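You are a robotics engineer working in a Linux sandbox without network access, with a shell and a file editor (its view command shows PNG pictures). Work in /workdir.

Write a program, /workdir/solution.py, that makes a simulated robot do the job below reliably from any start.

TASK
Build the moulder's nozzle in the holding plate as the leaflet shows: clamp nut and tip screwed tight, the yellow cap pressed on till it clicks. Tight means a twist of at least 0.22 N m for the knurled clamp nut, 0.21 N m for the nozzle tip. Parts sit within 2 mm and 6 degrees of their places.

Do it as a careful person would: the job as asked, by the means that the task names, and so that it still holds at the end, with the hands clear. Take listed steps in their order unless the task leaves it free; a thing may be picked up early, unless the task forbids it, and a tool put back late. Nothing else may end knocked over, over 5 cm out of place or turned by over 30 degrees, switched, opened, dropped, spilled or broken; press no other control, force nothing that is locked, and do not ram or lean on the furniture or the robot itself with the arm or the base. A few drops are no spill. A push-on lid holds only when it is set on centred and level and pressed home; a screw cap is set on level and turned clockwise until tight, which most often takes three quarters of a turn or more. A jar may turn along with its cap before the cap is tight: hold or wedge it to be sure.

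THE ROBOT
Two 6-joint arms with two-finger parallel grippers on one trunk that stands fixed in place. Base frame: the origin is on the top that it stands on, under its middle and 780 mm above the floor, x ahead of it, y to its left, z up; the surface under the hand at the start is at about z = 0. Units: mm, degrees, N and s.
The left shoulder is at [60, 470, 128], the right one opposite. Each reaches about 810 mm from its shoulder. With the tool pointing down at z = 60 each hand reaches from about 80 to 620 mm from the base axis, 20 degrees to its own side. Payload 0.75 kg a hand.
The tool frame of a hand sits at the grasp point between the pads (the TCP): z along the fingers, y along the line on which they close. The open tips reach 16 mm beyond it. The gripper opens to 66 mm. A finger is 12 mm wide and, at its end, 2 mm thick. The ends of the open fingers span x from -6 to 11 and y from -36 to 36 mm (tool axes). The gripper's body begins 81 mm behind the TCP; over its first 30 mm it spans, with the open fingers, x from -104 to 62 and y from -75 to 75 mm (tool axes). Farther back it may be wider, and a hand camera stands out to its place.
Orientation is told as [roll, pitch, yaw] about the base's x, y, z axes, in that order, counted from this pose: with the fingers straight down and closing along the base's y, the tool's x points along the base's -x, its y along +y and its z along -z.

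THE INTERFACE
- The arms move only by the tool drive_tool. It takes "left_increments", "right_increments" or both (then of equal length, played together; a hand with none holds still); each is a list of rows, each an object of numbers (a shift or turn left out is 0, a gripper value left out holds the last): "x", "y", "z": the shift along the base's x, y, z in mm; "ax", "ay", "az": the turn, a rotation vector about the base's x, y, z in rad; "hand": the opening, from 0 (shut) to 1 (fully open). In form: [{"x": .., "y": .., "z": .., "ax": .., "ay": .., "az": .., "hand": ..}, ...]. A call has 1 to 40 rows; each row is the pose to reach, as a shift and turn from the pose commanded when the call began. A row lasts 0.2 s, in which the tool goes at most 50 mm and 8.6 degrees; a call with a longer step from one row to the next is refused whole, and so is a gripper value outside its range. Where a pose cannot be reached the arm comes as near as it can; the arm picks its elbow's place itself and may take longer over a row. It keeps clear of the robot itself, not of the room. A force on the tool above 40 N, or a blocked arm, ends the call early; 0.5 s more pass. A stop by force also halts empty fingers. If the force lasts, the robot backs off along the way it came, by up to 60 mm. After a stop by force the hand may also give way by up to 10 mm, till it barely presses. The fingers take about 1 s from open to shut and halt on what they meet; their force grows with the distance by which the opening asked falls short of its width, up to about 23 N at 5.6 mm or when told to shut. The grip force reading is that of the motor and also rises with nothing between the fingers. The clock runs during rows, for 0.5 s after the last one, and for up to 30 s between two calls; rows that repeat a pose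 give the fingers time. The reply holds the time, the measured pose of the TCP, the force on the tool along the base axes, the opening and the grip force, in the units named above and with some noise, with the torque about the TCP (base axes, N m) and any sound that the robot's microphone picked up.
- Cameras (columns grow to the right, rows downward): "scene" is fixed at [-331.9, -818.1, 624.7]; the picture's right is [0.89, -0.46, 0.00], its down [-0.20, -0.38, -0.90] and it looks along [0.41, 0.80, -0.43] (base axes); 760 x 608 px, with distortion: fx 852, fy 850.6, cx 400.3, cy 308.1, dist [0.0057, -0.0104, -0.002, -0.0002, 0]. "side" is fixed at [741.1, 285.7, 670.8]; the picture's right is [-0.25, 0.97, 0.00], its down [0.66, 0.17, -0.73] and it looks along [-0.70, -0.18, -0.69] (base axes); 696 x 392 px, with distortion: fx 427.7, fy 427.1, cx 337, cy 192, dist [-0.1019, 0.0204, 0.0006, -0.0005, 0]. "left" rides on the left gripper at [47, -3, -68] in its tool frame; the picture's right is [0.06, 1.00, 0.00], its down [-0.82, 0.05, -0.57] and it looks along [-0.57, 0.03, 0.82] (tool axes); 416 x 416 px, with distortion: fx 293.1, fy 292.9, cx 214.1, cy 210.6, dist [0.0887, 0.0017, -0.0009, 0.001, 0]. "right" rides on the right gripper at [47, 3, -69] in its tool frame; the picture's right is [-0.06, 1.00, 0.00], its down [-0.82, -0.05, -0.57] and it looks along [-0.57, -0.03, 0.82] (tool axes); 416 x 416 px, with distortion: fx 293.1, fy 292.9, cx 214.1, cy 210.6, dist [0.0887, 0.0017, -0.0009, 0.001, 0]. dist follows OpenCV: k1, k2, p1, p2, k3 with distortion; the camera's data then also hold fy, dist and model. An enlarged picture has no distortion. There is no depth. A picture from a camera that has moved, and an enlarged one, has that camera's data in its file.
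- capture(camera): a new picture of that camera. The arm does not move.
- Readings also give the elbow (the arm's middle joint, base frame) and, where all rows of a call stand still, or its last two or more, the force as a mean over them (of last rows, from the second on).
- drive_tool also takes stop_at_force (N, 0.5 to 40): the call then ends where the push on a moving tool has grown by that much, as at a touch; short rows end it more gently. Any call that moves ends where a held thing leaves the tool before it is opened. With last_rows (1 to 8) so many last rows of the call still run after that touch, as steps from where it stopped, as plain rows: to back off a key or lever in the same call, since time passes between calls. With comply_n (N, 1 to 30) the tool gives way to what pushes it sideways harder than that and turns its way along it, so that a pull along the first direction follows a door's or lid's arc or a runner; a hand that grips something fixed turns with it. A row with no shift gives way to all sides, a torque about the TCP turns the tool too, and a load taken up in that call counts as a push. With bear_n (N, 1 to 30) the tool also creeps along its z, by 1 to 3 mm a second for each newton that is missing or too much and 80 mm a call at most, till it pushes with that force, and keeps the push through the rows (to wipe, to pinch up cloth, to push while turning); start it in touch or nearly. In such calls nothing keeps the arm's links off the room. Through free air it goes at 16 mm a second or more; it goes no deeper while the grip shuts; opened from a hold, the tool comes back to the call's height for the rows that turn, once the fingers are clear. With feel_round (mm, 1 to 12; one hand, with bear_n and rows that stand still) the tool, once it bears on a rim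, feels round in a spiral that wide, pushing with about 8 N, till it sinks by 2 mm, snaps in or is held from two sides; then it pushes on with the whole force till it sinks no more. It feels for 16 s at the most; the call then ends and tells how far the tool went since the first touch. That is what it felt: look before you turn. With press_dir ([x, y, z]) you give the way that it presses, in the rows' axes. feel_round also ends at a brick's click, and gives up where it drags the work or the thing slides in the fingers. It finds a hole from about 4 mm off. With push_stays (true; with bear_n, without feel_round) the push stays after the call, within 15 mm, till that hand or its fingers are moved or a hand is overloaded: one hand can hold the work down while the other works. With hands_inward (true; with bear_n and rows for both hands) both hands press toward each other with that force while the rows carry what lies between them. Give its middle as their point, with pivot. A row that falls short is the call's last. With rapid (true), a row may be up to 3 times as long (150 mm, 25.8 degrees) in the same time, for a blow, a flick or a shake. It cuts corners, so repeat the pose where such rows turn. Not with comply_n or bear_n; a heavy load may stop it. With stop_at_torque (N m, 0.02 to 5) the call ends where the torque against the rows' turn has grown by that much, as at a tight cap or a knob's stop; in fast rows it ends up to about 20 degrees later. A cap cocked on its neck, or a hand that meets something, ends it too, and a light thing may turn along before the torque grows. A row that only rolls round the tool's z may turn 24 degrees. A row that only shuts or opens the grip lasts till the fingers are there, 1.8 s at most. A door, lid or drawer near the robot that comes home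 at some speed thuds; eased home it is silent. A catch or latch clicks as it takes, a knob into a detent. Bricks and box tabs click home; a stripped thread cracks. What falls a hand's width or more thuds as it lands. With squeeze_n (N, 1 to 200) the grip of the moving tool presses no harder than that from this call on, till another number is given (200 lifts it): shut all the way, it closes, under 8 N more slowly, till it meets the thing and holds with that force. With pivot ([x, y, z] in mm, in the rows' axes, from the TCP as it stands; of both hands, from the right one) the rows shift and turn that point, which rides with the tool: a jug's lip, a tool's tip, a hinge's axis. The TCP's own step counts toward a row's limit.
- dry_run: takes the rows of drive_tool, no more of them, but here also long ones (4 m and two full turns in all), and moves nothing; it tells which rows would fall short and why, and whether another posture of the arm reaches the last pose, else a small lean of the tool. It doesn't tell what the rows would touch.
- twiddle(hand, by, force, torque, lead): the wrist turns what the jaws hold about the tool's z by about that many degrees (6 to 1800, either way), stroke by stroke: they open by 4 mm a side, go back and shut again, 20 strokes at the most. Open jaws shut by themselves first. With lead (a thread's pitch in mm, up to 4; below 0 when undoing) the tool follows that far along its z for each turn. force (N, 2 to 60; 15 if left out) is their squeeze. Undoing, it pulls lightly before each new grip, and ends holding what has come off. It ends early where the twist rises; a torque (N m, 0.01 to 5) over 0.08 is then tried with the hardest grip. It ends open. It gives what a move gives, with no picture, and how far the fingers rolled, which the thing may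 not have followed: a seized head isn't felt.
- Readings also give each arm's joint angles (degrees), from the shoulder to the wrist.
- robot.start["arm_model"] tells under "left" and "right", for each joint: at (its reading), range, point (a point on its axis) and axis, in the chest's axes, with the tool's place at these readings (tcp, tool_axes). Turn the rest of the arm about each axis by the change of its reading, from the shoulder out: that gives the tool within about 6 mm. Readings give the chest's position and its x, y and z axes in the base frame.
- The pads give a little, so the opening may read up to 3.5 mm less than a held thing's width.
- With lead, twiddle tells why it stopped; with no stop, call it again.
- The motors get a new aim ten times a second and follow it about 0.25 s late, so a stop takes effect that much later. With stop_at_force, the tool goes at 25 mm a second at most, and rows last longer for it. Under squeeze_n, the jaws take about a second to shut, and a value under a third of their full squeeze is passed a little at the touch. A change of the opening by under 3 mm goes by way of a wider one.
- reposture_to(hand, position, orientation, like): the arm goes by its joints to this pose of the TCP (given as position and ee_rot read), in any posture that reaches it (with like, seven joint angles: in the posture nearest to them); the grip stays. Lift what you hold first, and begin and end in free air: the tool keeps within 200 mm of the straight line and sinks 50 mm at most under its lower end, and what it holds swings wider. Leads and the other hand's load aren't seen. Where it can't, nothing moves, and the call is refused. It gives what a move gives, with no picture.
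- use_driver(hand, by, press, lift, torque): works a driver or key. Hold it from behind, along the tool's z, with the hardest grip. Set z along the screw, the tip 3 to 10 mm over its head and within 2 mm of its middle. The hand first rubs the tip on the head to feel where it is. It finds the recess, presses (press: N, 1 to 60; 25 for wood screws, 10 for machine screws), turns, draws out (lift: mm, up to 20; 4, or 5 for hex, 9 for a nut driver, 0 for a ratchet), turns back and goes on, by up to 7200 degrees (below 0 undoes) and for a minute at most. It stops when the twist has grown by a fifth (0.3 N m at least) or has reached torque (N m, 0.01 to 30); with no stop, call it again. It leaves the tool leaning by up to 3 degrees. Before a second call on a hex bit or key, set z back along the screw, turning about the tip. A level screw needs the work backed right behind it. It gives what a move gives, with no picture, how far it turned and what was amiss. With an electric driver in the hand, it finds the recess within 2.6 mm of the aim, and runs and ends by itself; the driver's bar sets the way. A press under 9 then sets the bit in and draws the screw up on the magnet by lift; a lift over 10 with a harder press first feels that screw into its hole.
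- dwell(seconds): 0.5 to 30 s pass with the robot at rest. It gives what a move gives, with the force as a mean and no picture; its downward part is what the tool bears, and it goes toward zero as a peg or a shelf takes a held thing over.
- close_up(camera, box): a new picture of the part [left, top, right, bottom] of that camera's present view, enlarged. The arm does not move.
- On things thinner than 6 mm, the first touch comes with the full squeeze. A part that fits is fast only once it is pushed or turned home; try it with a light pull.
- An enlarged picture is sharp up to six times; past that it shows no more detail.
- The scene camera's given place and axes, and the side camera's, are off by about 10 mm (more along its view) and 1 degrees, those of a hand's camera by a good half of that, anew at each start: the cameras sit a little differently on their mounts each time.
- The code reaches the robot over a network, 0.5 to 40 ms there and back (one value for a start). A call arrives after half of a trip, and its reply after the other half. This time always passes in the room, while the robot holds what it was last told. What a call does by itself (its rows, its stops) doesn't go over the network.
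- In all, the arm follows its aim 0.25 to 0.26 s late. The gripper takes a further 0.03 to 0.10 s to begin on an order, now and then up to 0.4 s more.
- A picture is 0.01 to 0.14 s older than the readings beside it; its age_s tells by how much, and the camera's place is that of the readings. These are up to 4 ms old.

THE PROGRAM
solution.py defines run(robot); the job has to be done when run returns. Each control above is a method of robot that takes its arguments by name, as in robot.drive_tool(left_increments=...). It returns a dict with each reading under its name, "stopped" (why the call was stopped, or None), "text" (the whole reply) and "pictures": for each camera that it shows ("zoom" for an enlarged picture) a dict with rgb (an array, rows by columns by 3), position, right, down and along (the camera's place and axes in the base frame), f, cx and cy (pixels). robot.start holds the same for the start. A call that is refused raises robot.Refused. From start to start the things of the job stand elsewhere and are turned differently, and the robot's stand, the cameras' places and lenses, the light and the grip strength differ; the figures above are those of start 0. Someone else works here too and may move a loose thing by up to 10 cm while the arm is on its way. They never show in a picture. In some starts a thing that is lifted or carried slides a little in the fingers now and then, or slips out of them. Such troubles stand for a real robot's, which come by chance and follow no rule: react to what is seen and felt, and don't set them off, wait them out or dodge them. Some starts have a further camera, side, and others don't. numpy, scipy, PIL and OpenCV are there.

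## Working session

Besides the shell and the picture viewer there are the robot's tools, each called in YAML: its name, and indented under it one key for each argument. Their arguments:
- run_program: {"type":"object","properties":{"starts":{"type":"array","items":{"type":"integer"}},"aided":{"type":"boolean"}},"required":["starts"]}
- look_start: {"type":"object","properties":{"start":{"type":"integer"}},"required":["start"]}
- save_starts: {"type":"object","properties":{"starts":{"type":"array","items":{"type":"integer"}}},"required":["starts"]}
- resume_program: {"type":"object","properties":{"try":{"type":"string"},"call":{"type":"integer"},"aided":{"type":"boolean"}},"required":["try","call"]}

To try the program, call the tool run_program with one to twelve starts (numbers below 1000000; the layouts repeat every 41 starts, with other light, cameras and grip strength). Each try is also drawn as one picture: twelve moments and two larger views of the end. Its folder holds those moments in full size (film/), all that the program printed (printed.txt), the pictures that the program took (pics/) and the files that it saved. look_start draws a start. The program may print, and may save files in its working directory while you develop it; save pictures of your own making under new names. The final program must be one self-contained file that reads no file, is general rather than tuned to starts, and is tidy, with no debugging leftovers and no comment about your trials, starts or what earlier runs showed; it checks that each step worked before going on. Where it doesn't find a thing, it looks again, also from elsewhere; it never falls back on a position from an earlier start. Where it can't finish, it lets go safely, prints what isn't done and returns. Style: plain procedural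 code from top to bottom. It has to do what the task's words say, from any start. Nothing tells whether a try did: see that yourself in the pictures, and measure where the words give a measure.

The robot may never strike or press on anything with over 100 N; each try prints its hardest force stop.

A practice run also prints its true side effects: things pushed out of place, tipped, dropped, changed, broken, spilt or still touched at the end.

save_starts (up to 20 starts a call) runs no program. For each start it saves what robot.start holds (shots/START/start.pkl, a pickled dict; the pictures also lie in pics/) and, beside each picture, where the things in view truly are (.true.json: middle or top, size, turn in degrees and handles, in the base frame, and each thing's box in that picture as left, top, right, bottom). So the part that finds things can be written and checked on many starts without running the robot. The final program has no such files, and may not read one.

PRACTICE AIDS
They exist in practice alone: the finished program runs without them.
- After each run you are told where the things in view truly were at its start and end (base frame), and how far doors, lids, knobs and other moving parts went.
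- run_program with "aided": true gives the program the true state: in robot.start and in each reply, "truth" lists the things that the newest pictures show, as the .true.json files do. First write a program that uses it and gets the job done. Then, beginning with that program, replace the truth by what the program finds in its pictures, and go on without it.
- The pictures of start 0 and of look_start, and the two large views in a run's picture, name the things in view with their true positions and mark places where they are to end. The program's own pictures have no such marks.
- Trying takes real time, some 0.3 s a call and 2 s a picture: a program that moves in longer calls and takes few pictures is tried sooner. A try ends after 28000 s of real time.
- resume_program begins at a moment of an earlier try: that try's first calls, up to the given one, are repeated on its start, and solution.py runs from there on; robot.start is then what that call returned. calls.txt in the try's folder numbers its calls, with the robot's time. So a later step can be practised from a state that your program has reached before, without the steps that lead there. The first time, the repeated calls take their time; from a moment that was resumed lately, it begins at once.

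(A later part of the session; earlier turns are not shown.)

```bash
cd /workdir && cat src/10_arm.py src/15_shapes.py
```

```text
"""Build the moulder's mixing nozzle in its holding plate, as the leaflet shows.

The arms first calibrate themselves from their own pictures of the bench. Each part is then found
by fitting its drawing to the pictures, set upright if need be, fitted, and checked.
Lengths are in mm and angles in radians, unless a name says otherwise. A pose is (place, axes).
"""
from itertools import combinations, product
from types import SimpleNamespace

import cv2
import numpy as np
from scipy.optimize import least_squares
from scipy.spatial.distance import cdist
from scipy.spatial.transform import Rotation

DEG = np.pi / 180
X, Y, Z = np.eye(3)
DOWN = np.diag([-1.0, 1.0, -1.0])
CHANCE = np.random.default_rng(0)


class Setback(Exception):
    """A step didn't work, but may be tried again."""


class Stuck(Exception):
    """The job can't go on."""


# ---------------------------------------------------------------- geometry


def unit(v):
    return v / (np.linalg.norm(v, axis=-1, keepdims=True) + 1e-12)


def length(v):
    return np.linalg.norm(v, axis=-1)


def turn(vector):
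    """The rotation matrix of a rotation vector."""
    return cv2.Rodrigues(np.asarray(vector, float))[0]


def turn_between(axes_from, axes_to):
    return Rotation.from_matrix(axes_to @ axes_from.T).as_rotvec()


def angle_between(a, b):
    return np.arccos(np.clip(unit(a) @ unit(b), -1, 1))


def swing(a, b):
    """The smallest rotation that takes direction a to direction b."""
    return turn(unit(np.cross(a, b) + 1e-9 * X) * angle_between(a, b))


def wrap(angle, period=2 * np.pi):
    return (angle + period / 2) % period - period / 2


def heading(v):
    return np.arctan2(v[1], v[0])


def chain(a, b):
    """Pose b, given in the frame a, as seen from outside."""
    return a[0] + a[1] @ b[0], a[1] @ b[1]


def inverse(pose):
    return -pose[0] @ pose[1], pose[1].T


def shifted(pose, shift):
    return pose[0] + shift, pose[1]


def to_world(pose, points):
    return points @ pose[1].T + pose[0]


def to_local(pose, points):
    return (points - pose[0]) @ pose[1]


def tilt(pose):
    return angle_between(pose[1][:, 2], Z)


def hand_axes(yaw, pitch=0.0):
    """Fingers down; a positive pitch turns the hand camera toward the vertical."""
    return turn(Z * yaw) @ turn(Y * pitch) @ DOWN


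# ---------------------------------------------------------------- the arms

UPPER_ARM, FOREARM, HAND, ELBOW_BEND = 305.85, 300.0, 199.7, 11.227 * DEG
JOINT_LOW = np.array([-170, -100, 30, -115, 20, -168]) * DEG
JOINT_HIGH = np.array([170, 68, 165, 115, 123, 168]) * DEG
FULL_OPENING = 66.0
FINGER_REACH = 16.0


def finger_points(opening, back, margin=0.0):
    """For each finger, points on its four edges at given distances back from its tip, in the tool's frame."""
    xs = -1.7 - margin - np.interp(back, (0, 18, 70), (0, 3.2, 24)), 8.5 + margin + np.interp(back, (0, 18, 70), (0, 6.3, 18))
    ys = opening / 2 - margin + np.interp(back, (18, 90), (0, 9)), opening / 2 + 2 + margin + 0.3 * back
    finger = np.concatenate([np.c_[x, y, FINGER_REACH - back] for x, y in product(xs, ys)])
    return np.array([finger, finger * [1, -1, 1]])


def arm_pose(arm, q):
    """The tool's pose at the given joint angles."""
    waist = turn(Z * q[0])
    forearm = waist @ turn(Y * (q[1] + q[2]))
    axes = forearm @ turn(Z * q[3]) @ turn(Y * q[4]) @ turn(Z * q[5])
    elbow = arm.shoulder + waist @ turn(Y * (q[1] + ELBOW_BEND))[:, 2] * UPPER_ARM
    return elbow + forearm[:, 2] * FOREARM + axes[:, 2] * HAND, axes


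def arm_joints(arm, pose):
    """The joint angles of a pose; the elbow comes out straight if the pose is too far."""
    wrist = pose[0] - pose[1][:, 2] * HAND - arm.shoulder
    bend = np.arccos(np.clip((wrist @ wrist - UPPER_ARM ** 2 - FOREARM ** 2) / (2 * UPPER_ARM * FOREARM), -1, 1))
    lean = np.arctan2(length(wrist[:2]), wrist[2])
    lean -= np.arctan2(FOREARM * np.sin(bend), UPPER_ARM + FOREARM * np.cos(bend))
    m = (turn(Z * heading(wrist)) @ turn(Y * (lean + bend))).T @ pose[1]
    return np.array([heading(wrist), lean - ELBOW_BEND, bend + ELBOW_BEND, heading(m[:, 2]),
                     np.arccos(np.clip(m[2, 2], -1, 1)), np.arctan2(m[2, 1], -m[2, 0])])


def levers(q):
    """How far out the wrist is from the shoulder and from the elbow, in metres."""
    fore = FOREARM * np.sin(q[1] + q[2])
    return np.array([UPPER_ARM * np.sin(q[1] + ELBOW_BEND) + fore, fore]) / 1000


def joint_error(errors, q):
    """What the joints truly have beyond their readings: six offsets, and sag at shoulder and elbow."""
    return errors[:6] + np.r_[0, errors[6:8] * (levers(q) - 0.3), 0, 0, 0]


def tool_pose(arm):
    return arm_pose(arm, arm.q + joint_error(arm.errors, arm.q))


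def readings_for(arm, pose):
    q = arm_joints(arm, pose)
    return q - joint_error(arm.errors, q)


def joint_room(arm, pose):
    """How far the nearest joint is from its limit; negative where the pose is out of reach."""
    q = readings_for(arm, pose)
    return min((q - JOINT_LOW).min(), (JOINT_HIGH - q).min())


def friction(q):
    """By how much each moving joint trails its command."""
    return np.array([0.19, 0.05 + 1.6 * abs(levers(q)[0]), 0.4, 0.19, 0.23, 0.18]) * DEG


def take_readings(job, reply):
    job.reply = reply
    job.heard += str(reply.get("heard", ""))
    for arm in job.arms:
        axes = Rotation.from_euler("xyz", reply[arm.side + "_ee_rot"], degrees=True).as_matrix() @ DOWN
        arm.q = arm_joints(arm, (np.array(reply[arm.side + "_position"]), axes))
        arm.opening = reply[arm.side + "_grip_width"]
        arm.twist = reply[arm.side + "_torque"][2]


def rows_through(arm, aims, pace):
    """Rows that lead the command through the given joint angles, in steps that the robot accepts."""
    rows, last = [], arm.aim
    for aim in aims:
        a, b = arm_pose(arm, last), arm_pose(arm, aim)
        count = int(max(length(b[0] - a[0]) / 46, length(turn_between(a[1], b[1])) / (8.2 * DEG)) / pace) + 1
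        rows += [last + (aim - last) * (k + 1) / count for k in range(count)]
        last = aim
    return rows


def play(job, aims, opening=None, **options):
    """Send each arm's command through its list of joint angles. Tells whether the rows ran to their end."""
    plans = [(arm, rows_through(arm, way, 2.5 if options.get("rapid") else 1)) for arm, way in aims]
    count = max(len(rows) for _, rows in plans)
    for first in range(0, count, 40):
        call = {}
        for arm, rows in plans:
            start = arm_pose(arm, arm.aim)
            call[arm.side + "_increments"] = []
            for k in range(first, min(first + 40, count)):
                arm.aim = rows[min(k, len(rows) - 1)]
                place, axes = arm_pose(arm, arm.aim)
                step = np.r_[place - start[0], turn_between(start[1], axes)].round(5)
                row = dict(zip(("x", "y", "z", "ax", "ay", "az"), step.tolist()))
                if opening is not None and k == count - 1:
                    row["hand"] = float(np.clip(opening / FULL_OPENING, 0, 1))
                call[arm.side + "_increments"].append(row)
        take_readings(job, job.robot.drive_tool(**call, **options))
        stopped = job.reply["stopped"] or "out of reach" in job.reply["text"]
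        for arm, _ in plans:
            if stopped or "bear_n" in options:
                arm.aim = arm.q
            if arm.holds and arm.opening < 8:
                job.last_seen, arm.holds = tool_pose(arm)[0], None
                raise Setback("it slipped out of the fingers")
        if stopped:
            return False
    return True


def lead(arm, way):
    """Commands that run ahead of a way of joint angles by the joints' friction, and the last direction of each."""
    aims, reached, direction = [], arm.q.copy(), np.zeros(6)
    for q in way:
        moving = abs(q - reached) > 0.02 * DEG
        direction = np.where(moving, np.sign(q - reached), direction)
        reached = np.where(moving, q, reached)
        aims.append(q + direction * friction(q))
    return aims, direction


def follow(job, ways, rest=1, touching=False, **options):
    """Move arms along ways of joint angles. In free air, where they end tells where the command is."""
    led = [(arm, arm.q, *lead(arm, way)) for arm, way in ways]
    done = play(job, [(arm, aims + aims[-1:] * rest) for arm, _, aims, _ in led], **options)
    for arm, before, _, direction in led:
        band = friction(arm.q)
        if done and not touching:
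            moved = (arm.q - before) * direction > 0.12 * DEG
            arm.aim = np.where(moved, arm.q + direction * band, np.clip(arm.aim, arm.q - band, arm.q + band))
    return done


def straight_way(arm, a, b, pace):
    """Joint angles along the straight line between two poses, pace mm apart."""
    rotation = turn_between(a[1], b[1])
    count = int(max(length(b[0] - a[0]) / pace, length(rotation) / (7 * DEG))) + 1
    return [readings_for(arm, (a[0] + (b[0] - a[0]) * s, turn(rotation * s) @ a[1]))
            for s in np.arange(1, count + 1) / count]


def joint_way(arm, a, b):
    """Joint angles from a to b, easing in and out."""
    middle = arm_pose(arm, (a + b) / 2)
    ends = [arm_pose(arm, a), arm_pose(arm, b)]
    far = sum(length(end[0] - middle[0]) for end in ends)
    round_by = sum(length(turn_between(end[1], middle[1])) for end in ends)
    count = int(max(far / 38, round_by / (7.2 * DEG))) + 2
    steps = np.r_[0.5, np.ones(count - 2), 0.5]
    return [a + (b - a) * s for s in np.cumsum(steps) / steps.sum()]


def glide(job, arm, pose, pace=12.0, **options):
    return follow(job, [(arm, straight_way(arm, tool_pose(arm), pose, pace))], **options)


def back_off(job, arm, pose):
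    """Glide out of a touch; after a press, the command may lie deeper than it is thought to."""
    for _ in range(4):
        glide(job, arm, pose, 8)
        if length(tool_pose(arm)[0] - pose[0]) < 8:
            break


def settle(job, arm, pose, away, within=(0.8, 2.0), point=Z * 10, tries=7):
    """Bring a point of the tool to its place, within so much across and along the way in.

    The joints stick and jump on small moves, so the hand backs away and comes in again with a better aim."""
    way = straight_way(arm, shifted(pose, away), pose, 3.5)
    first = readings_for(arm, shifted(pose, away))
    ahead = np.clip((way[-1] - first) / (0.5 * DEG), -1, 1) * friction(first)
    aims = np.array([first - ahead] + [q + ahead for q in way + way[-1:]])
    for k in range(tries + 1):
        miss = to_world(pose, point) - to_world(tool_pose(arm), point)
        if length(np.cross(miss, unit(away))) < within[0] + 0.06 * k and abs(miss @ unit(away)) < within[1] + 0.1 * k:
            arm.aim = arm.q + ahead if k else arm.aim
            return True
        if k:
            aims += 0.5 * (readings_for(arm, shifted(pose, miss)) - way[-1]) + 0.2 * (way[-1] - arm.q)
        if k == tries or not play(job, [(arm, aims)]):
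            return False


def set_fingers(job, arm, opening, weight=0.0, **options):
    """Open or shut a hand. Its command goes slack meanwhile, or leans downward by a share of the friction."""
    aim = arm.q + weight * friction(arm.q) * np.r_[0, np.sign(levers(arm.q)), 0, 0, 0]
    return play(job, [(arm, [aim, aim])], opening=opening, **options)


def roll(job, arm, angle, sink=0.0, **options):
    """Turn the wrist clockwise, as seen from behind the hand."""
    last = arm_joints(arm, shifted(arm_pose(arm, arm.aim), -sink * Z)) + np.eye(6)[5] * angle
    count = int(abs(angle) / (20 * DEG if options.get("rapid") else 8.1 * DEG)) + 2
    return play(job, [(arm, np.linspace(arm.aim, last, count + 1)[1:])], **options)


def press_down(job, arm, force, rows=6):
    play(job, [(arm, [arm.aim] * rows)], bear_n=force, press_dir=[0, 0, -1])


def new_arm(start, side):
    seen = start["pictures"][side]
    axes = Rotation.from_euler("xyz", start[side + "_ee_rot"], degrees=True).as_matrix() @ DOWN
    mount = chain(inverse((np.array(start[side + "_position"]), axes)), camera_pose(seen))
    shoulder = np.array(start["chest position"]) + start["arm_model"][side]["point"][1]
    return SimpleNamespace(side=side, shoulder=shoulder, errors=np.zeros(8), mount=mount, given_mount=mount, lens=seen,
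                           holds=None)


# ---------------------------------------------------------------- the parts, drawn from the foot up


def turned(outer, inner=(), hexagon=False):
    """A round or hexagonal piece; outer and inner list (width, height) pairs. A hexagon has a corner along y."""
    outer, inner = (np.array(profile, float).reshape(-1, 2) * [0.5, 1] for profile in (outer, inner))
    return SimpleNamespace(outer=outer, inner=inner, hexagon=hexagon, box=None)


def block(low, high):
    return SimpleNamespace(box=np.array([low, high], float))


def depth_in(pieces, points):
    """About how far points lie inside the pieces; negative outside."""
    x, y, z = np.moveaxis(points, -1, 0)
    deepest = np.full(z.shape, -1e3)
    for piece in pieces:
        if piece.box is not None:
            depth = np.minimum(points - piece.box[0], piece.box[1] - points).min(-1)
        else:
            r = np.maximum(abs(x), abs(x) / 2 + abs(y) * 0.866) if piece.hexagon else np.hypot(x, y)
            radii, heights = piece.outer.T
            depth = np.minimum(np.interp(z, heights, radii) - r, np.minimum(z - heights[0], heights[-1] - z))
            if len(piece.inner):
                depth = np.minimum(depth, r - np.interp(z, *piece.inner.T[::-1], left=-99))
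        deepest = np.maximum(deepest, depth)
    return deepest


def along(a, b, spacing=2.0):
    """Rows of a point and the direction there, along a straight edge."""
    count = int(np.clip(length(b - a) / spacing, 1, 30))
    return np.c_[a + np.outer((np.arange(count) + 0.5) / count, b - a), np.tile(unit(b - a), (count, 1))]


def around(radius, height, angles):
    return np.c_[radius * np.cos(angles), radius * np.sin(angles), np.full(len(angles), height)]


def evenly(count):
    return np.arange(count) * 2 * np.pi / count


def sharp_edges(piece):
    if piece.box is not None:
        corners = np.array(list(product(*piece.box.T)))
        return [along(a, b) for a, b in combinations(corners, 2) if np.count_nonzero(a - b) == 1]
    edges = []
    for profile in piece.outer, piece.inner:
        if piece.hexagon:
            rims = [around(r / 0.866, z, evenly(6) + np.pi / 2) for r, z in profile]
            edges += [along(a, b) for rim in rims for a, b in zip(rim, np.roll(rim, 1, 0))]
            edges += [along(a, b) for low, high in zip(rims, rims[1:]) for a, b in zip(low, high)]
        else:
            edges += [np.c_[around(r, z, evenly(40)), around(1, 0, evenly(40) + np.pi / 2)] for r, z in profile if r]
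    return edges


def outline(kind, eye):
    """The edges of a kind of thing, with the flanks that its round pieces show to an eye in its own frame."""
    edges = [kind.edges]
    for piece in kind.pieces:
        if piece.box is None and not piece.hexagon:
            for (r0, z0), (r1, z1) in zip(piece.outer, piece.outer[1:]):
                cosine = (r0 + (r1 - r0) * (eye[2] - z0) / max(z1 - z0, 0.1)) / (length(eye[:2]) + 1e-6)
                if z1 - z0 > 3 and abs(cosine) < 1:
                    angles = heading(eye) + np.arccos(cosine) * np.array([-1, 1])
                    edges += [along(a, b, 1.5) for a, b in zip(around(r0, z0, angles), around(r1, z1, angles))]
    return np.concatenate(edges)


def new_kind(name, colour, *pieces, period=0, grips=()):
    """A kind of thing, with points on its edges, just under its skin and just outside it.

    period is the turn about its axis, in degrees, after which it looks the same; 0 for round things.
    grips are the heights at which it may be gripped, the best first."""
    kind = SimpleNamespace(name=name, colour=colour, pieces=pieces, period=period * DEG, grips=grips)
    for piece in pieces:
        piece.edges = np.concatenate(sharp_edges(piece))
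    kind.edges = np.concatenate([piece.edges for piece in pieces])
    low, high = kind.edges[:, :3].min(0), kind.edges[:, :3].max(0)
    kind.height, kind.radius, kind.middle = high[2], high[0], Z * high[2] / 2
    kind.size = length(kind.edges[:, :3] - kind.middle).max()
    points = CHANCE.uniform(low - 8, high + 8, (20000, 3))
    kind.core = points[depth_in(pieces[:1] if colour != "steel" else pieces, points) > 0.8][:90]
    kind.halo = points[abs(depth_in(pieces, points) + 5) < 2][:90]
    return kind


def new_thing(kind, pose):
    return SimpleNamespace(kind=kind, pose=pose, share=0.0)


def middle_of(thing):
    return to_world(thing.pose, thing.kind.middle)


def turned_to(thing, axes):
    """The thing's pose with other axes and the same middle."""
    return middle_of(thing) - axes @ thing.kind.middle, axes


def upended(thing):
    return turned_to(thing, thing.pose[1] @ DOWN)


def lowest(kind, pose):
    return to_world(pose, kind.edges[:, :3])[:, 2].min()


def gaps(things, points):
    """About how far points are from the nearest of the things, up to 60 mm; negative inside."""
    nearest = np.full(points.shape[:-1], 60.0)
    squares = np.einsum("...i,...i", points, points)
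    for thing in things:
        middle = middle_of(thing)
        near = squares - points @ (2 * middle) < (thing.kind.size + 60) ** 2 - middle @ middle
        if near.any():
            nearest[near] = np.minimum(nearest[near], -depth_in(thing.kind.pieces, to_local(thing.pose, points[near])))
    return nearest


def ring(width, height, bore, bevel=1.0):
    return turned([(width, 0), (width, height)], [(bore, bevel), (bore, height - bevel), (bore + 2 * bevel, height)])


PLATE = new_kind("holding plate", "brass", turned([(52.5, 20), (52.5, 32)], [(33.2, 20), (33.2, 30.5), (36.2, 32)], True),
                 block((-70, -55, 0), (70, 55, 20)), period=180)
BODY = new_kind("nozzle body", "steel",
                turned([(28, 18), (28, 96), (27, 96), (27, 110), (23, 110), (23, 127.2), (21.4, 128)],
                       [(17.2, 40), (17.2, 127), (19.1, 128)]),
                turned([(32, 0), (32, 18)], hexagon=True), period=60, grips=(104, 84, 60))
FILTER = new_kind("melt filter", "brass", turned([(13.8, 0), (16, 1.1), (16, 14.9), (13.8, 16)]), grips=(12.5,))
ELEMENT = new_kind("mixing element", "steel",
                   turned([(14, 0), (16, 1), (16, 17), (14, 18)], [(12.6, 0.1), (0, 0.2), (0, 17.8), (12.6, 17.9)]), grips=(14,))
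INSULATOR = new_kind("insulating ring", "white", ring(42, 9, 29), grips=(6.5,))
BAND = new_kind("heater band", "brass", ring(40, 20, 29), block((-8, 19, 3), (8, 28, 17)), period=360, grips=(12,))
SENSOR = new_kind("sensor ring", "green", ring(38, 9, 29), block((-2.7, 18, 2.5), (2.7, 29, 6.5)), period=360, grips=(6.5,))
NUT = new_kind("knurled clamp nut", "black", turned([(45.8, 0), (45.8, 11), (43.8, 12)], [(27, 1), (27, 11), (29, 12)]),
               grips=(7,))
SEAL = new_kind("copper sealing ring", "copper", ring(30, 8, 23.8, 0.8), grips=(6,))
TIP = new_kind("nozzle tip", "steel", turned([(32, 0), (32, 16)], hexagon=True),
               turned([(30, 16), (19, 26), (12, 26), (12, 34), (8, 36)], [(3, 35.9)]), period=60, grips=(8,))
CAP = new_kind("tip cap", "yellow",
               turned([(18, 0), (18, 12), (17.6, 13.8), (15.2, 15)], [(14.6, 0), (12.6, 1), (12.6, 11), (0, 11.1)]), grips=(8,))
MATS = new_kind("mats", "blue", block((0, -284, 0), (218, -100.5, 8)), block((0, 96.5, 0), (218, 284, 8)))
FURNITURE = new_kind("furniture", "", block((243, -196, 0), (284, -148, 4)), block((251, -184, 0), (277, -158, 80)),
                     block((259, -215, 70), (350, -125, 95)), block((265, -215, 95), (350, -125, 172)),
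                     block((26, -700, 0), (300, -302, 35)), block((297, -560, 0), (500, -215, 12)),
                     block((336, -560, 0), (500, -205, 178)), block((108, 300, 0), (272, 560, 64)),
                     block((285, 297, 0), (500, 600, 30)))
LEAFLET = new_kind("leaflet", "", block((0, -110, 0), (60, 297, 308)))
TRUNK = new_kind("trunk", "", turned([(104, 0), (104, 47)]), block((-40, -39, 47), (40, 39, 75)), turned([(64, 75), (64, 105)]))
MAST = new_kind("mast", "", turned([(56, 0), (56, 600)]))
ARM_BASE = new_kind("arm's base", "", turned([(224, 0), (224, 20), (160, 22), (160, 180)]))
UNKNOWN = new_kind("room for unknown things", "", block((30, -330, 0), (400, 400, 120)))
KINDS = [PLATE, BAND, SENSOR, INSULATOR, SEAL, CAP, FILTER, TIP, BODY, NUT, ELEMENT]
ONE_WAY_UP = BODY.name, TIP.name, CAP.name
```

```bash
cd /workdir && cat src/50_moving.py src/55_looking.py src/60_planning.py dev/t_all.py dev/t_u.py dev/h.py dev/build.py dev/lg.sh dev/rp.sh
```

```text
# ---------------------------------------------------------------- moving without touching


def grid(*axes):
    return np.array(list(product(*axes)), float)


FINGER_STATIONS = np.array([0, 3, 6, 10, 14, 19, 25, 32, 40, 50, 62, 75, 90.0])
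HAND_POINTS = np.r_[grid((-22, 0, 22), np.linspace(-75, 75, 9), (-85, -105)), grid((36, 58), (-16, 0, 16), (-66, -90)),
                    grid((-104, -80, -56), (-30, 0, 30), (-104,)), grid((-115, -75, -35, 5, 45), (-35, 0, 35), (-125, -160))]
PARKED = {"left": (np.array([300.0, 500, 250]), hand_axes(0)), "right": (np.array([260.0, -470, 250]), hand_axes(0))}


def clearances(job, arm, way, opening, others, load=None):
    """For each set of joint angles, the gap from the arm and its load to the things, and that to the bench."""
    local = np.r_[finger_points(opening, FINGER_STATIONS).reshape(-1, 3), HAND_POINTS]
    bulk = np.r_[np.tile(0.05 * FINGER_STATIONS, 8), np.full(len(HAND_POINTS), 6.0)]
    if load:
        local = np.r_[local, to_world(load.pose, np.r_[load.kind.edges[::6, :3], load.kind.core[::3]])]
    bulk = np.r_[bulk, np.zeros(len(local) - len(bulk)), np.full(6, 38.0)]
    points = []
    for q in way:
        place, axes = arm_pose(arm, q + joint_error(arm.errors, q))
        forearm = around(np.sin(q[1] + q[2]), np.cos(q[1] + q[2]), q[:1])
        points.append(np.r_[to_world((place, axes), local), place - HAND * axes[:, 2] - forearm * np.arange(0, 300, 50)[:, None]])
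    points = np.array(points)
    return (gaps(others, points) - bulk).min(1), (np.minimum(points[..., 2], gaps([job.mats], points)) - bulk).min(1)


def effort(a, b):
    """About how many rows it takes from one set of joint angles to another."""
    return length((a - b) * [12, 12, 9, 6, 6, 6])


def route(job, arm, goal):
    """Joint angles that lead to a pose, over and around what stands on the bench; None if there is no way."""
    ends, last = [tool_pose(arm), goal], readings_for(arm, goal)

    def room(way):
        return np.minimum(*clearances(job, arm, way, arm.opening, standing(job), arm.holds))

    def above(pose, reach):
        shift = Z * CHANCE.uniform(20, 220) + CHANCE.normal(0, reach, 3) * [1, 1, 0]
        return np.clip(readings_for(arm, shifted(pose, shift)), JOINT_LOW + 8 * DEG, JOINT_HIGH - 2 * DEG)

    options = [[arm.q, last]]
    for k in range(150):
        options.append([arm.q, *(above(end, k / 2) for end in (ends, ends, ends[:1], ends[1:])[k % 4]), last])
    at_ends = np.minimum(room([arm.q, last]) - 2, 5)
    for stops in sorted(options, key=lambda stops: sum(map(effort, stops, stops[1:])) + len(stops)):
        way = np.concatenate([np.linspace(a, b, int(2.5 * effort(a, b)) + 3) for a, b in zip(stops, stops[1:])])
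        needed = [min(20, at_ends[0] + 7 * effort(arm.q, q), at_ends[1] + 7 * effort(q, last)) for q in way]
        if all(np.all(room(way[k::3]) > needed[k::3]) for k in range(3)):
            return [q for a, b in zip(stops, stops[1:]) for q in joint_way(arm, a, b)]
    return None


def go(job, arm, pose):
    """Take a hand to a pose in free air, with the other one out of the way. Tells whether it got there."""
    for other in job.arms:
        if other is not arm and pose is not PARKED[arm.side] and not park(job, other):
            return False
    for _ in range(3):
        way = route(job, arm, pose)
        if way and follow(job, [(arm, way)]) and length(tool_pose(arm)[0] - pose[0]) < 15:
            return True
    return False


def reach(job, arm, pose):
    if not go(job, arm, pose):
        raise Setback("the hand didn't get to its place")


def park(job, arm):
    return length(tool_pose(arm)[0] - PARKED[arm.side][0]) < 30 or go(job, arm, PARKED[arm.side])


def strain(arm, *poses):
    """Nought for poses well within an arm's reach, one at its limit, and endless beyond."""
    room = min(joint_room(arm, pose) for pose in poses)
    return np.inf if room < 0 else max(0.0, 1 - room / (20 * DEG))


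# ---------------------------------------------------------------- looking

# Places of the hands, with their yaw and pitch in degrees, from which they see the whole bench.
SURVEY = {
    "left": [(300, 230, 220, 0, 25), (150, 300, 220, 0, 30), (130, 150, 220, 0, 30), (170, 40, 200, 0, 25),
             (320, 90, 200, 0, 20), (340, 400, 220, -20, 25), (290, 470, 200, -70, 0), (310, 330, 200, -125, 0),
             (330, 260, 200, -180, 0), (230, 400, 190, -130, 0)],
    "right": [(300, -60, 195, 0, 20), (150, 0, 200, 0, 25), (130, -150, 220, 0, 30), (170, -300, 220, 0, 30),
              (330, -310, 220, 0, 25), (340, -170, 220, 20, 25), (290, -200, 190, 70, 0), (310, -150, 200, 125, 0),
              (300, -120, 200, 180, 0), (230, -40, 190, 130, 0)],
}


def survey(job):
    views = []
    for stops in zip(*(SURVEY[arm.side] for arm in job.arms)):
        poses = [(np.array(stop[:3], float), hand_axes(stop[3] * DEG, stop[4] * DEG)) for stop in stops]
        follow(job, [(arm, joint_way(arm, arm.q, readings_for(arm, pose))) for arm, pose in zip(job.arms, poses)])
        views += [wide_view(job, arm) for arm in job.arms]
    return views


def look_at(job, point, side, distance, others, radius=8.0):
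    """Bring a camera to where it sees a point, from near a given side. Returns its arm, or None."""
    options = []
    for arm, k in product(job.arms, range(500)):
        direction = unit(unit(side) + CHANCE.normal(0, k / 900, 3))
        eye = point + direction * (distance + CHANCE.uniform(0, 110))
        axes = hand_axes(CHANCE.uniform(0, 2 * np.pi))
        axes = swing(axes @ arm.mount[1] @ [0, CHANCE.uniform(-0.35, 0.05), 1], -direction) @ axes
        pose = eye - axes @ arm.mount[0], axes
        cost = strain(arm, pose) + 4 * angle_between(direction, side) + length(eye - point) / 100
        if cost < np.inf and axes[2, 2] < -0.4:
            options.append((cost + 0.06 * effort(arm.q, readings_for(arm, pose)), arm, pose, eye))
    for _, arm, pose, eye in sorted(options, key=lambda option: option[0]):
        line = np.linspace(point + 20 * unit(eye - point), eye, 25)
        if np.all(gaps(others, line) > np.linspace(radius, 0, 25)) and \
                min(clearances(job, arm, [readings_for(arm, pose)], FULL_OPENING, standing(job))) > 18 and go(job, arm, pose):
            if arm.opening < FULL_OPENING - 5:
                set_fingers(job, arm, FULL_OPENING)
            return arm
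    return None


def close_views(job, thing, sides, margin=10.0):
    views, point = [], middle_of(thing)
    for side in sides:
        arm = look_at(job, point, side, 110 + 1.3 * thing.kind.size, standing(job, thing), 4.0)
        if arm:
            views.append(close_view(job, arm, point, thing.kind.size + margin))
    return views


def look_around(job, points):
    """Wide views of points from high enough to pass over things that aren't known yet."""
    views, known = [], job.fixed
    job.fixed = known + [new_thing(UNKNOWN, (0 * Z, np.eye(3)))]
    for point in points:
        arm = look_at(job, point, Z - 0.2 * X + CHANCE.normal(0, 0.2, 3), 230, known, 0.0)
        if arm:
            views.append(wide_view(job, arm))
    job.fixed = known
    return views


def inspect(job, thing):
    """Look closely at a loose thing from two sides and settle its pose. Tells whether it is there."""
    axis = thing.pose[1][:, 2]
    side = 1.2 * unit(axis * [1, 1, 0]) if abs(axis[2]) < 0.6 and thing.kind is not BODY else 0.5 * Y
    views = close_views(job, thing, [Z + side, Z - side])
    thing.share = make_out(job, thing, views, 0.25) if views else 0
    return thing.share > LIKELY


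def forget(job, thing):
    job.last_seen = middle_of(thing)
    job.loose = [other for other in job.loose if other is not thing]
    job.doubtful = [other for other in job.doubtful if other is not thing]


def take_stock(job, views):
    """Strike off the things that the views show to be gone, and look in them for those that are missing."""
    for thing in job.loose:
        seeing = best_views(views, middle_of(thing), standing(job, thing))
        if len(seeing) > 1 and make_out(job, thing, seeing, 0.5) < POSSIBLE:
            forget(job, thing)
    job.doubtful = []
    for kind in KINDS:
        missing = sum(other is kind for other in job.needed) - sum(thing.kind is kind for thing in job.loose)
        if missing > 0:
            found = spot(job, kind, views, missing)
            job.loose, job.doubtful = job.loose + found[:missing], job.doubtful + found[missing:]


def put_upright(job, thing):
    """Take a thing that seems nearly upright to stand squarely on the bench."""
    if tilt(thing.pose) < min(10, 150 / thing.kind.size + 2) * DEG:
        place, axes = turned_to(thing, swing(thing.pose[1][:, 2], Z) @ thing.pose[1])
        above = place[2] - ground(job, place)
        thing.pose = place - Z * above * (abs(above) < 4), axes


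def locate(job, kind):
    """A loose thing of a kind. If none is known, look around where one was last seen, then all over the bench."""
    for search in range(5):
        if search == 1:
            take_stock(job, look_around(job, job.last_seen * [1, 1, 0] + around(60, 10, evenly(4))))
        elif search:
            sweep = [(x, y * way, 10) for x, way in ((220, 1), (80, -1), (-90, 1)) for y in range(-300, 301, 120)]
            take_stock(job, look_around(job, to_world(job.mats.pose, sweep + CHANCE.uniform(-30, 30, 3) * [1, 1, 0])))
        for thing in sorted((thing for thing in job.loose + job.doubtful if thing.kind is kind),
                            key=lambda thing: tilt(thing.pose) / 4 - thing.share + CHANCE.uniform(0, 0.1 * job.setbacks)):
            forget(job, thing)
            job.loose.append(thing)
            if (thing.share > LIKELY and tilt(thing.pose) < 10 * DEG) or inspect(job, thing):
                put_upright(job, thing)
                return thing
            forget(job, thing)
    raise Stuck(f"the {kind.name} can't be found")


# ---------------------------------------------------------------- choosing grips and places

PAD = np.array([3.5, 0.0, 12.0])
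APPROACH = 36.0
HOVER = 20.0
POCKET_FLOOR = 20.0


def new_step(kind, mouth, seat, lead_in):
    """A part's foot enters at mouth and comes to rest at seat, both above the body's foot. Past lead_in it can't catch."""
    return SimpleNamespace(kind=kind, mouth=mouth, seat=seat, lead_in=lead_in)


STEPS = [new_step(BODY, 12, 0, 7), new_step(FILTER, 128, 40, 4.5),
         *(new_step(ELEMENT, 128, 56 + 17.3 * k, 5) for k in range(4)),
         new_step(INSULATOR, 128, 18, 42), new_step(BAND, 128, 27, 42), new_step(BAND, 128, 47, 42),
         new_step(SENSOR, 128, 67, 42), new_step(BAND, 128, 76, 42), new_step(NUT, 128, 102, 22),
         new_step(SEAL, 128, 110, 9), new_step(TIP, 128, 124, 1.5), new_step(CAP, 154, 145.5, 4.5)]


def grip_width(kind):
    return 28.0 if kind is BODY else 2 * kind.radius


def seat_pose(job, height, spin=0.0):
    """The pose of a part on the nozzle's axis. At no spin its terminal points away from the robot."""
    return job.nozzle[0] + Z * height, job.nozzle[1] @ turn(Z * spin)


def way_to_mount(job, arm, load, step):
    """The spin at which a hand can best mount its load, and how far it can lead it in; None if it can't."""
    def hand(spin, depth):
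        return chain(seat_pose(job, step.mouth - depth, spin), inverse(load.pose))

    spins = {BODY.name: evenly(6), BAND.name: [0.0], SENSOR.name: [0.0]}.get(load.kind.name, evenly(18))
    costs = [strain(arm, hand(spin, -HOVER), hand(spin, step.lead_in)) + 0.2 * abs(readings_for(arm, hand(spin, 0))[3::2]).sum()
             for spin in spins]
    depths = np.linspace(step.lead_in + 2.5, min(step.mouth - step.seat, 2.5 * step.lead_in + 7), 12)
    for cost, spin in sorted(zip(costs, spins))[:5]:
        if cost < np.inf:
            way = [readings_for(arm, hand(spin, depth)) for depth in (-HOVER, 0, *depths)]
            free = np.minimum(*clearances(job, arm, way, grip_width(load.kind) + 4, standing(job, job.wanted))) > -0.3
            if free[:3].all():
                return SimpleNamespace(cost=cost, spin=spin, depth=depths[np.cumprod(free).sum() - 3])
    return None


def free_spots(job, kind):
    """Level places with room around them that both arms reach well, the best first."""
    spots = grid(np.arange(100, 340, 12), np.arange(-130, 130, 12), (0,))
    spots[:, 2] = ground(job, spots)
    rims = spots[:, None] + around(kind.radius + 8, 0, evenly(12))
    level = np.all(ground(job, rims) == spots[:, 2:], 1)
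    others = standing(job, job.wanted)
    room = gaps(others, rims + 5 * Z).min(1) + 0.3 * gaps(others, spots[:, None] + around(70, 60, evenly(12))).min(1)
    return spots[np.argsort(0.08 * length(spots - [170, 10, 0]) + CHANCE.normal(0, 1, len(spots)) - room - 100 * level)]


def way_to_set_down(job, arm, load):
    """Where a hand can stand its load up or, failing that, lay it down so that it can be stood up next time."""
    kind, others, options = load.kind, standing(job, job.wanted), []
    for rank, spot in enumerate(free_spots(job, kind)[:40:8]):
        for yaw, lean in product(evenly(12), (0, 90) if kind is BODY else (0, 9, 18, 90, 102)):
            back = -load.pose[1][2] * [1, 1, 0] + 1e-3 * X
            axes = turn(Z * yaw) @ turn(unit(np.cross(back, Z)) * lean * DEG)
            place = spot - axes @ kind.middle
            pose = place + Z * (spot[2] - lowest(kind, (place, axes))), axes
            hand = chain(pose, inverse(load.pose))
            awkward = 4 + abs(axes[1, 2]) + axes[0, 2] if lean > 45 else lean / 12
            options.append((strain(arm, hand, shifted(hand, APPROACH * Z)) + awkward + 0.2 * rank, pose, hand))
    for cost, pose, hand in sorted((option for option in options if option[0] < np.inf), key=lambda option: option[0]):
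        way = [readings_for(arm, shifted(hand, shift)) for shift in (0, HOVER * Z, -APPROACH * hand[1][:, 2])]
        beside, below = clearances(job, arm, way, grip_width(kind) + 14, others, load)
        if beside.min() > 6 and below.min() > -1:
            return SimpleNamespace(cost=cost, pose=pose, hand=hand)
    return None


def possible_grips(job, thing):
    """The ways in which either hand can get at a thing, the easiest first."""
    kind, grips = thing.kind, []
    slope = np.sin(tilt(thing.pose))
    ends = [thing.pose, upended(thing)] if kind.name not in ONE_WAY_UP and slope > 0.7 else [thing.pose]
    spins = evenly(6) + np.pi / 2 if kind is TIP else evenly(24)
    for end, (rank, height), spin, lean in product(ends, enumerate(kind.grips), spins, np.arange(-180, 180, 9) * DEG):
        axes = hand_axes(spin + (heading(end[1][2]) if slope > 0.1 and kind is not TIP else 0), lean)
        local = Z * height - axes @ PAD, axes
        pose = chain(end, local)
        if -pose[1][2, 2] > 0.55 and abs(pose[1][2, 1]) < 0.4:
            for arm in job.arms:
                cost = strain(arm, pose, shifted(pose, -APPROACH * pose[1][:, 2])) + 2.5 * abs(lean) + 0.3 * rank
                cost += abs(pose[1][2, 1]) + (0.1 * abs(height - 58) * slope if kind is BODY else 0)
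                if cost < np.inf:
                    cost += 0.015 * effort(arm.q, readings_for(arm, pose)) + CHANCE.uniform(0, 0.01 + 0.3 * job.setbacks)
                    grips.append(SimpleNamespace(arm=arm, pose=pose, load=new_thing(kind, inverse(local)), cost=cost,
                                                 sort=(arm.side, rank, lean, spin if kind.period else 0), room=-9))
    for arm, extra in product(job.arms, (18, 12, 7)):
        own = [grip for grip in grips if grip.arm is arm and grip.room < extra / 2]
        if own:
            way = [readings_for(arm, shifted(grip.pose, -back * grip.pose[1][:, 2])) for grip in own for back in (0, 16, APPROACH)]
            beside, below = (gap.reshape(-1, 3).min(1) for gap in clearances(job, arm, way, grip_width(kind) + extra, standing(job)))
            for grip, room in zip(own, np.where(below > -0.7, np.minimum(beside, extra / 2), -9)):
                if room > grip.room:
                    grip.room, grip.opening = room, grip_width(kind) + extra
    for grip in grips:
        grip.cost += np.interp(grip.room, (-3, 0, 2, 5, 9), (20, 9, 3, 0.6, 0))
    return sorted((grip for grip in grips if grip.room > -3), key=lambda grip: grip.cost)


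def choose_grip(job, thing, step):
    """The best grip from which a thing can be mounted, or else be set down in a better way."""
    grips = possible_grips(job, thing)
    best, least = None, np.inf
    for onward, detour in ((lambda grip: way_to_mount(job, grip.arm, grip.load, step), 0),
                           (lambda grip: way_to_set_down(job, grip.arm, grip.load), 3)):
        tried = set()
        for grip in grips:
            if grip.sort not in tried and grip.cost + detour < least and len(tried) < (10 if detour else 120):
                tried.add(grip.sort)
                way = onward(grip)
                if way and grip.cost + way.cost + detour < least:
                    best, least = grip, grip.cost + way.cost + detour
                    best.way = way
    return best


def run(robot):
    if robot.start['t']>0: job=restore(robot); relink(job)
    else: job=new_job(begin(robot)); get_ready(job)
    try:
        for k in range(len(job.built)-1,min(len(STEPS),UNTIL)):
            job.needed=[s.kind for s in STEPS[k:]]; checkpoint(job,STEPS[k].kind.name)
            build(job,STEPS[k])
        for a in job.arms: park(job,a)
        log('END')
    except Exception as e:
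        log(traceback.format_exc()); print('FAILED',repr(e))
UNTIL=15
import pickle, time, os, sys, glob, traceback
sys.path.insert(0,'/workdir/dev')
np.set_printoptions(precision=2,suppress=True,linewidth=200)
class Counted:
    def __init__(s,robot,n=0): s.r=robot; s.n=n; s.start=robot.start; s.Refused=robot.Refused; s.t=robot.start.get('t',0)
    def __getattr__(s,name):
        f=getattr(s.r,name)
        def call(**k):
            out=f(**k); s.n+=1; s.t=out.get('t',s.t); s.last=out
            if name not in('capture','close_up'):
                with open('replies.txt','a') as g:
                    hs=[h for h in('left','right') if h+'_increments' in k or k.get('hand')==h]
                    print(s.n,s.t,name,{a:(len(b) if a.endswith('ments') else b) for a,b in k.items()},*[(out.get(h+'_position'),out.get(h+'_ee_rot'),out.get(h+'_force'),out.get(h+'_torque'),out.get(h+'_grip_width')) for h in hs],out.get('stopped'),[l for l in out['text'].split('\n') if not l.startswith(('t:','left_','right_','chest','truth','left joints allow','right joints allow'))],file=g)
            return out
        return call
RB=None
def log(*a):
    with open('log.txt','a') as f: print(f'[{RB.n} {RB.t:.0f}s]',*[round(float(x),2) if isinstance(x,(float,np.floating)) else x for x in a],file=f)
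def checkpoint(job,name):
    r=job.robot; take_readings(job,r.dwell(seconds=.5)); job.robot=None
    pickle.dump((r.n,r.t,job),open(f'ck_{r.n}.pkl','wb')); job.robot=r; log('CHECKPOINT',name)
def begin(robot):
    global RB
    RB=Counted(robot); return RB
def restore(robot):
    global RB
    s=os.getcwd().split('start')[-1]
    for f in sorted(glob.glob(f'/workdir/runs/*_start{s}/ck_*.pkl'),reverse=True):
        n,t,job=pickle.load(open(f,'rb'))
        if abs(t-robot.start['t'])<.15:
            RB=job.robot=Counted(robot,n); take_readings(job,robot.start); log('restored',f); return job
    raise Exception('no checkpoint at %s'%robot.start['t'])
def start_no(): return int(os.getcwd().split('start')[-1])
def save_fit(view,things,text='',others=()):
    im=np.clip(255*(view.rgb/255.)**.75,0,255).astype(np.uint8)
    for th in things:
        kind,pose=th.kind,th.pose
        p,_=seen_edges(view,kind,pose,[o for o in list(others)+list(things) if o is not th])
        for u in project(view,to_world(pose,p)): cv2.circle(im,tuple(int(x) for x in (u*16).round()),14,(255,0,0),-1,cv2.LINE_AA,4)
    cv2.putText(im,f'{RB.n} {text}',(3,410),0,.45,(255,255,0),1); os.makedirs('fits',exist_ok=True)
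    cv2.imwrite(f'fits/{RB.n:04d}_{len(os.listdir("fits")):03d}.jpg',im[...,::-1])
def true_things():
    import truth
    out=[]
    for t in truth.things(start_no()%41):
        for k in KINDS:
            if k.name==t['name']:
                R=turn(Z*t['yaw']*DEG); out.append((k,(np.array(t['centre'],float)-R@np.array([0,{'heater band':4,'sensor ring':5}.get(k.name,0),k.height/2]),R)))
    return out
def DBG(*a,others=()):
    if hasattr(a[0],'rgb'): save_fit(a[0],a[1],a[2],others); a=a[2:]
    log(*a)
def relink(job):
    B={k.name:k for k in KINDS}
    for t in job.built+job.loose+job.doubtful+[a.holds for a in job.arms if a.holds]: t.kind=B[t.kind.name]
    job.needed=[B[k.name] for k in job.needed]
    for t in job.fixed:
        for k in (FURNITURE,LEAFLET,TRUNK,MAST,ARM_BASE):
            if k.name==t.kind.name: t.kind=k
import glob,sys
src=''.join(open(f).read() for f in sorted(glob.glob('/workdir/src/*.py')))
open('/workdir/dev/sol.py','w').write(src)
if len(sys.argv)>1:
    tail='' if sys.argv[1]=='final' else '\n\n'+open('/workdir/dev/h.py').read()+''.join(open(f).read() for f in sys.argv[1:])
    open('/workdir/solution.py','w').write(src.rstrip('\n')+'\n'+tail)
#!/bin/bash
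# lg.sh run start from to [pattern]
sed 's/  */ /g; s/\[ /[/g; s/ \]/]/g' /workdir/runs/$1_start$2/log.txt | awk -v a=$3 -v b=$4 '{if($1 ~ /^\[[0-9]+$/) n=substr($1,2)+0; if(n>=a && n<=b) print}' | grep -E "${5:-.}" | sed -E 's/([0-9]\.[0-9])[0-9]+([] ])/\1\2/3g' | cut -c1-${6:-150}
#!/bin/bash
# rp.sh run start from to
awk -v a=$3 -v b=$4 '$1>=a && $1<=b' /workdir/runs/$1_start$2/replies.txt | sed "s/drive_tool //; s/_increments//; s/[',]//g; s/None//; s/press_dir: .0 0 -1.//; s/the commanded pose is now the measured one//" | cut -c1-${5:-260}
```

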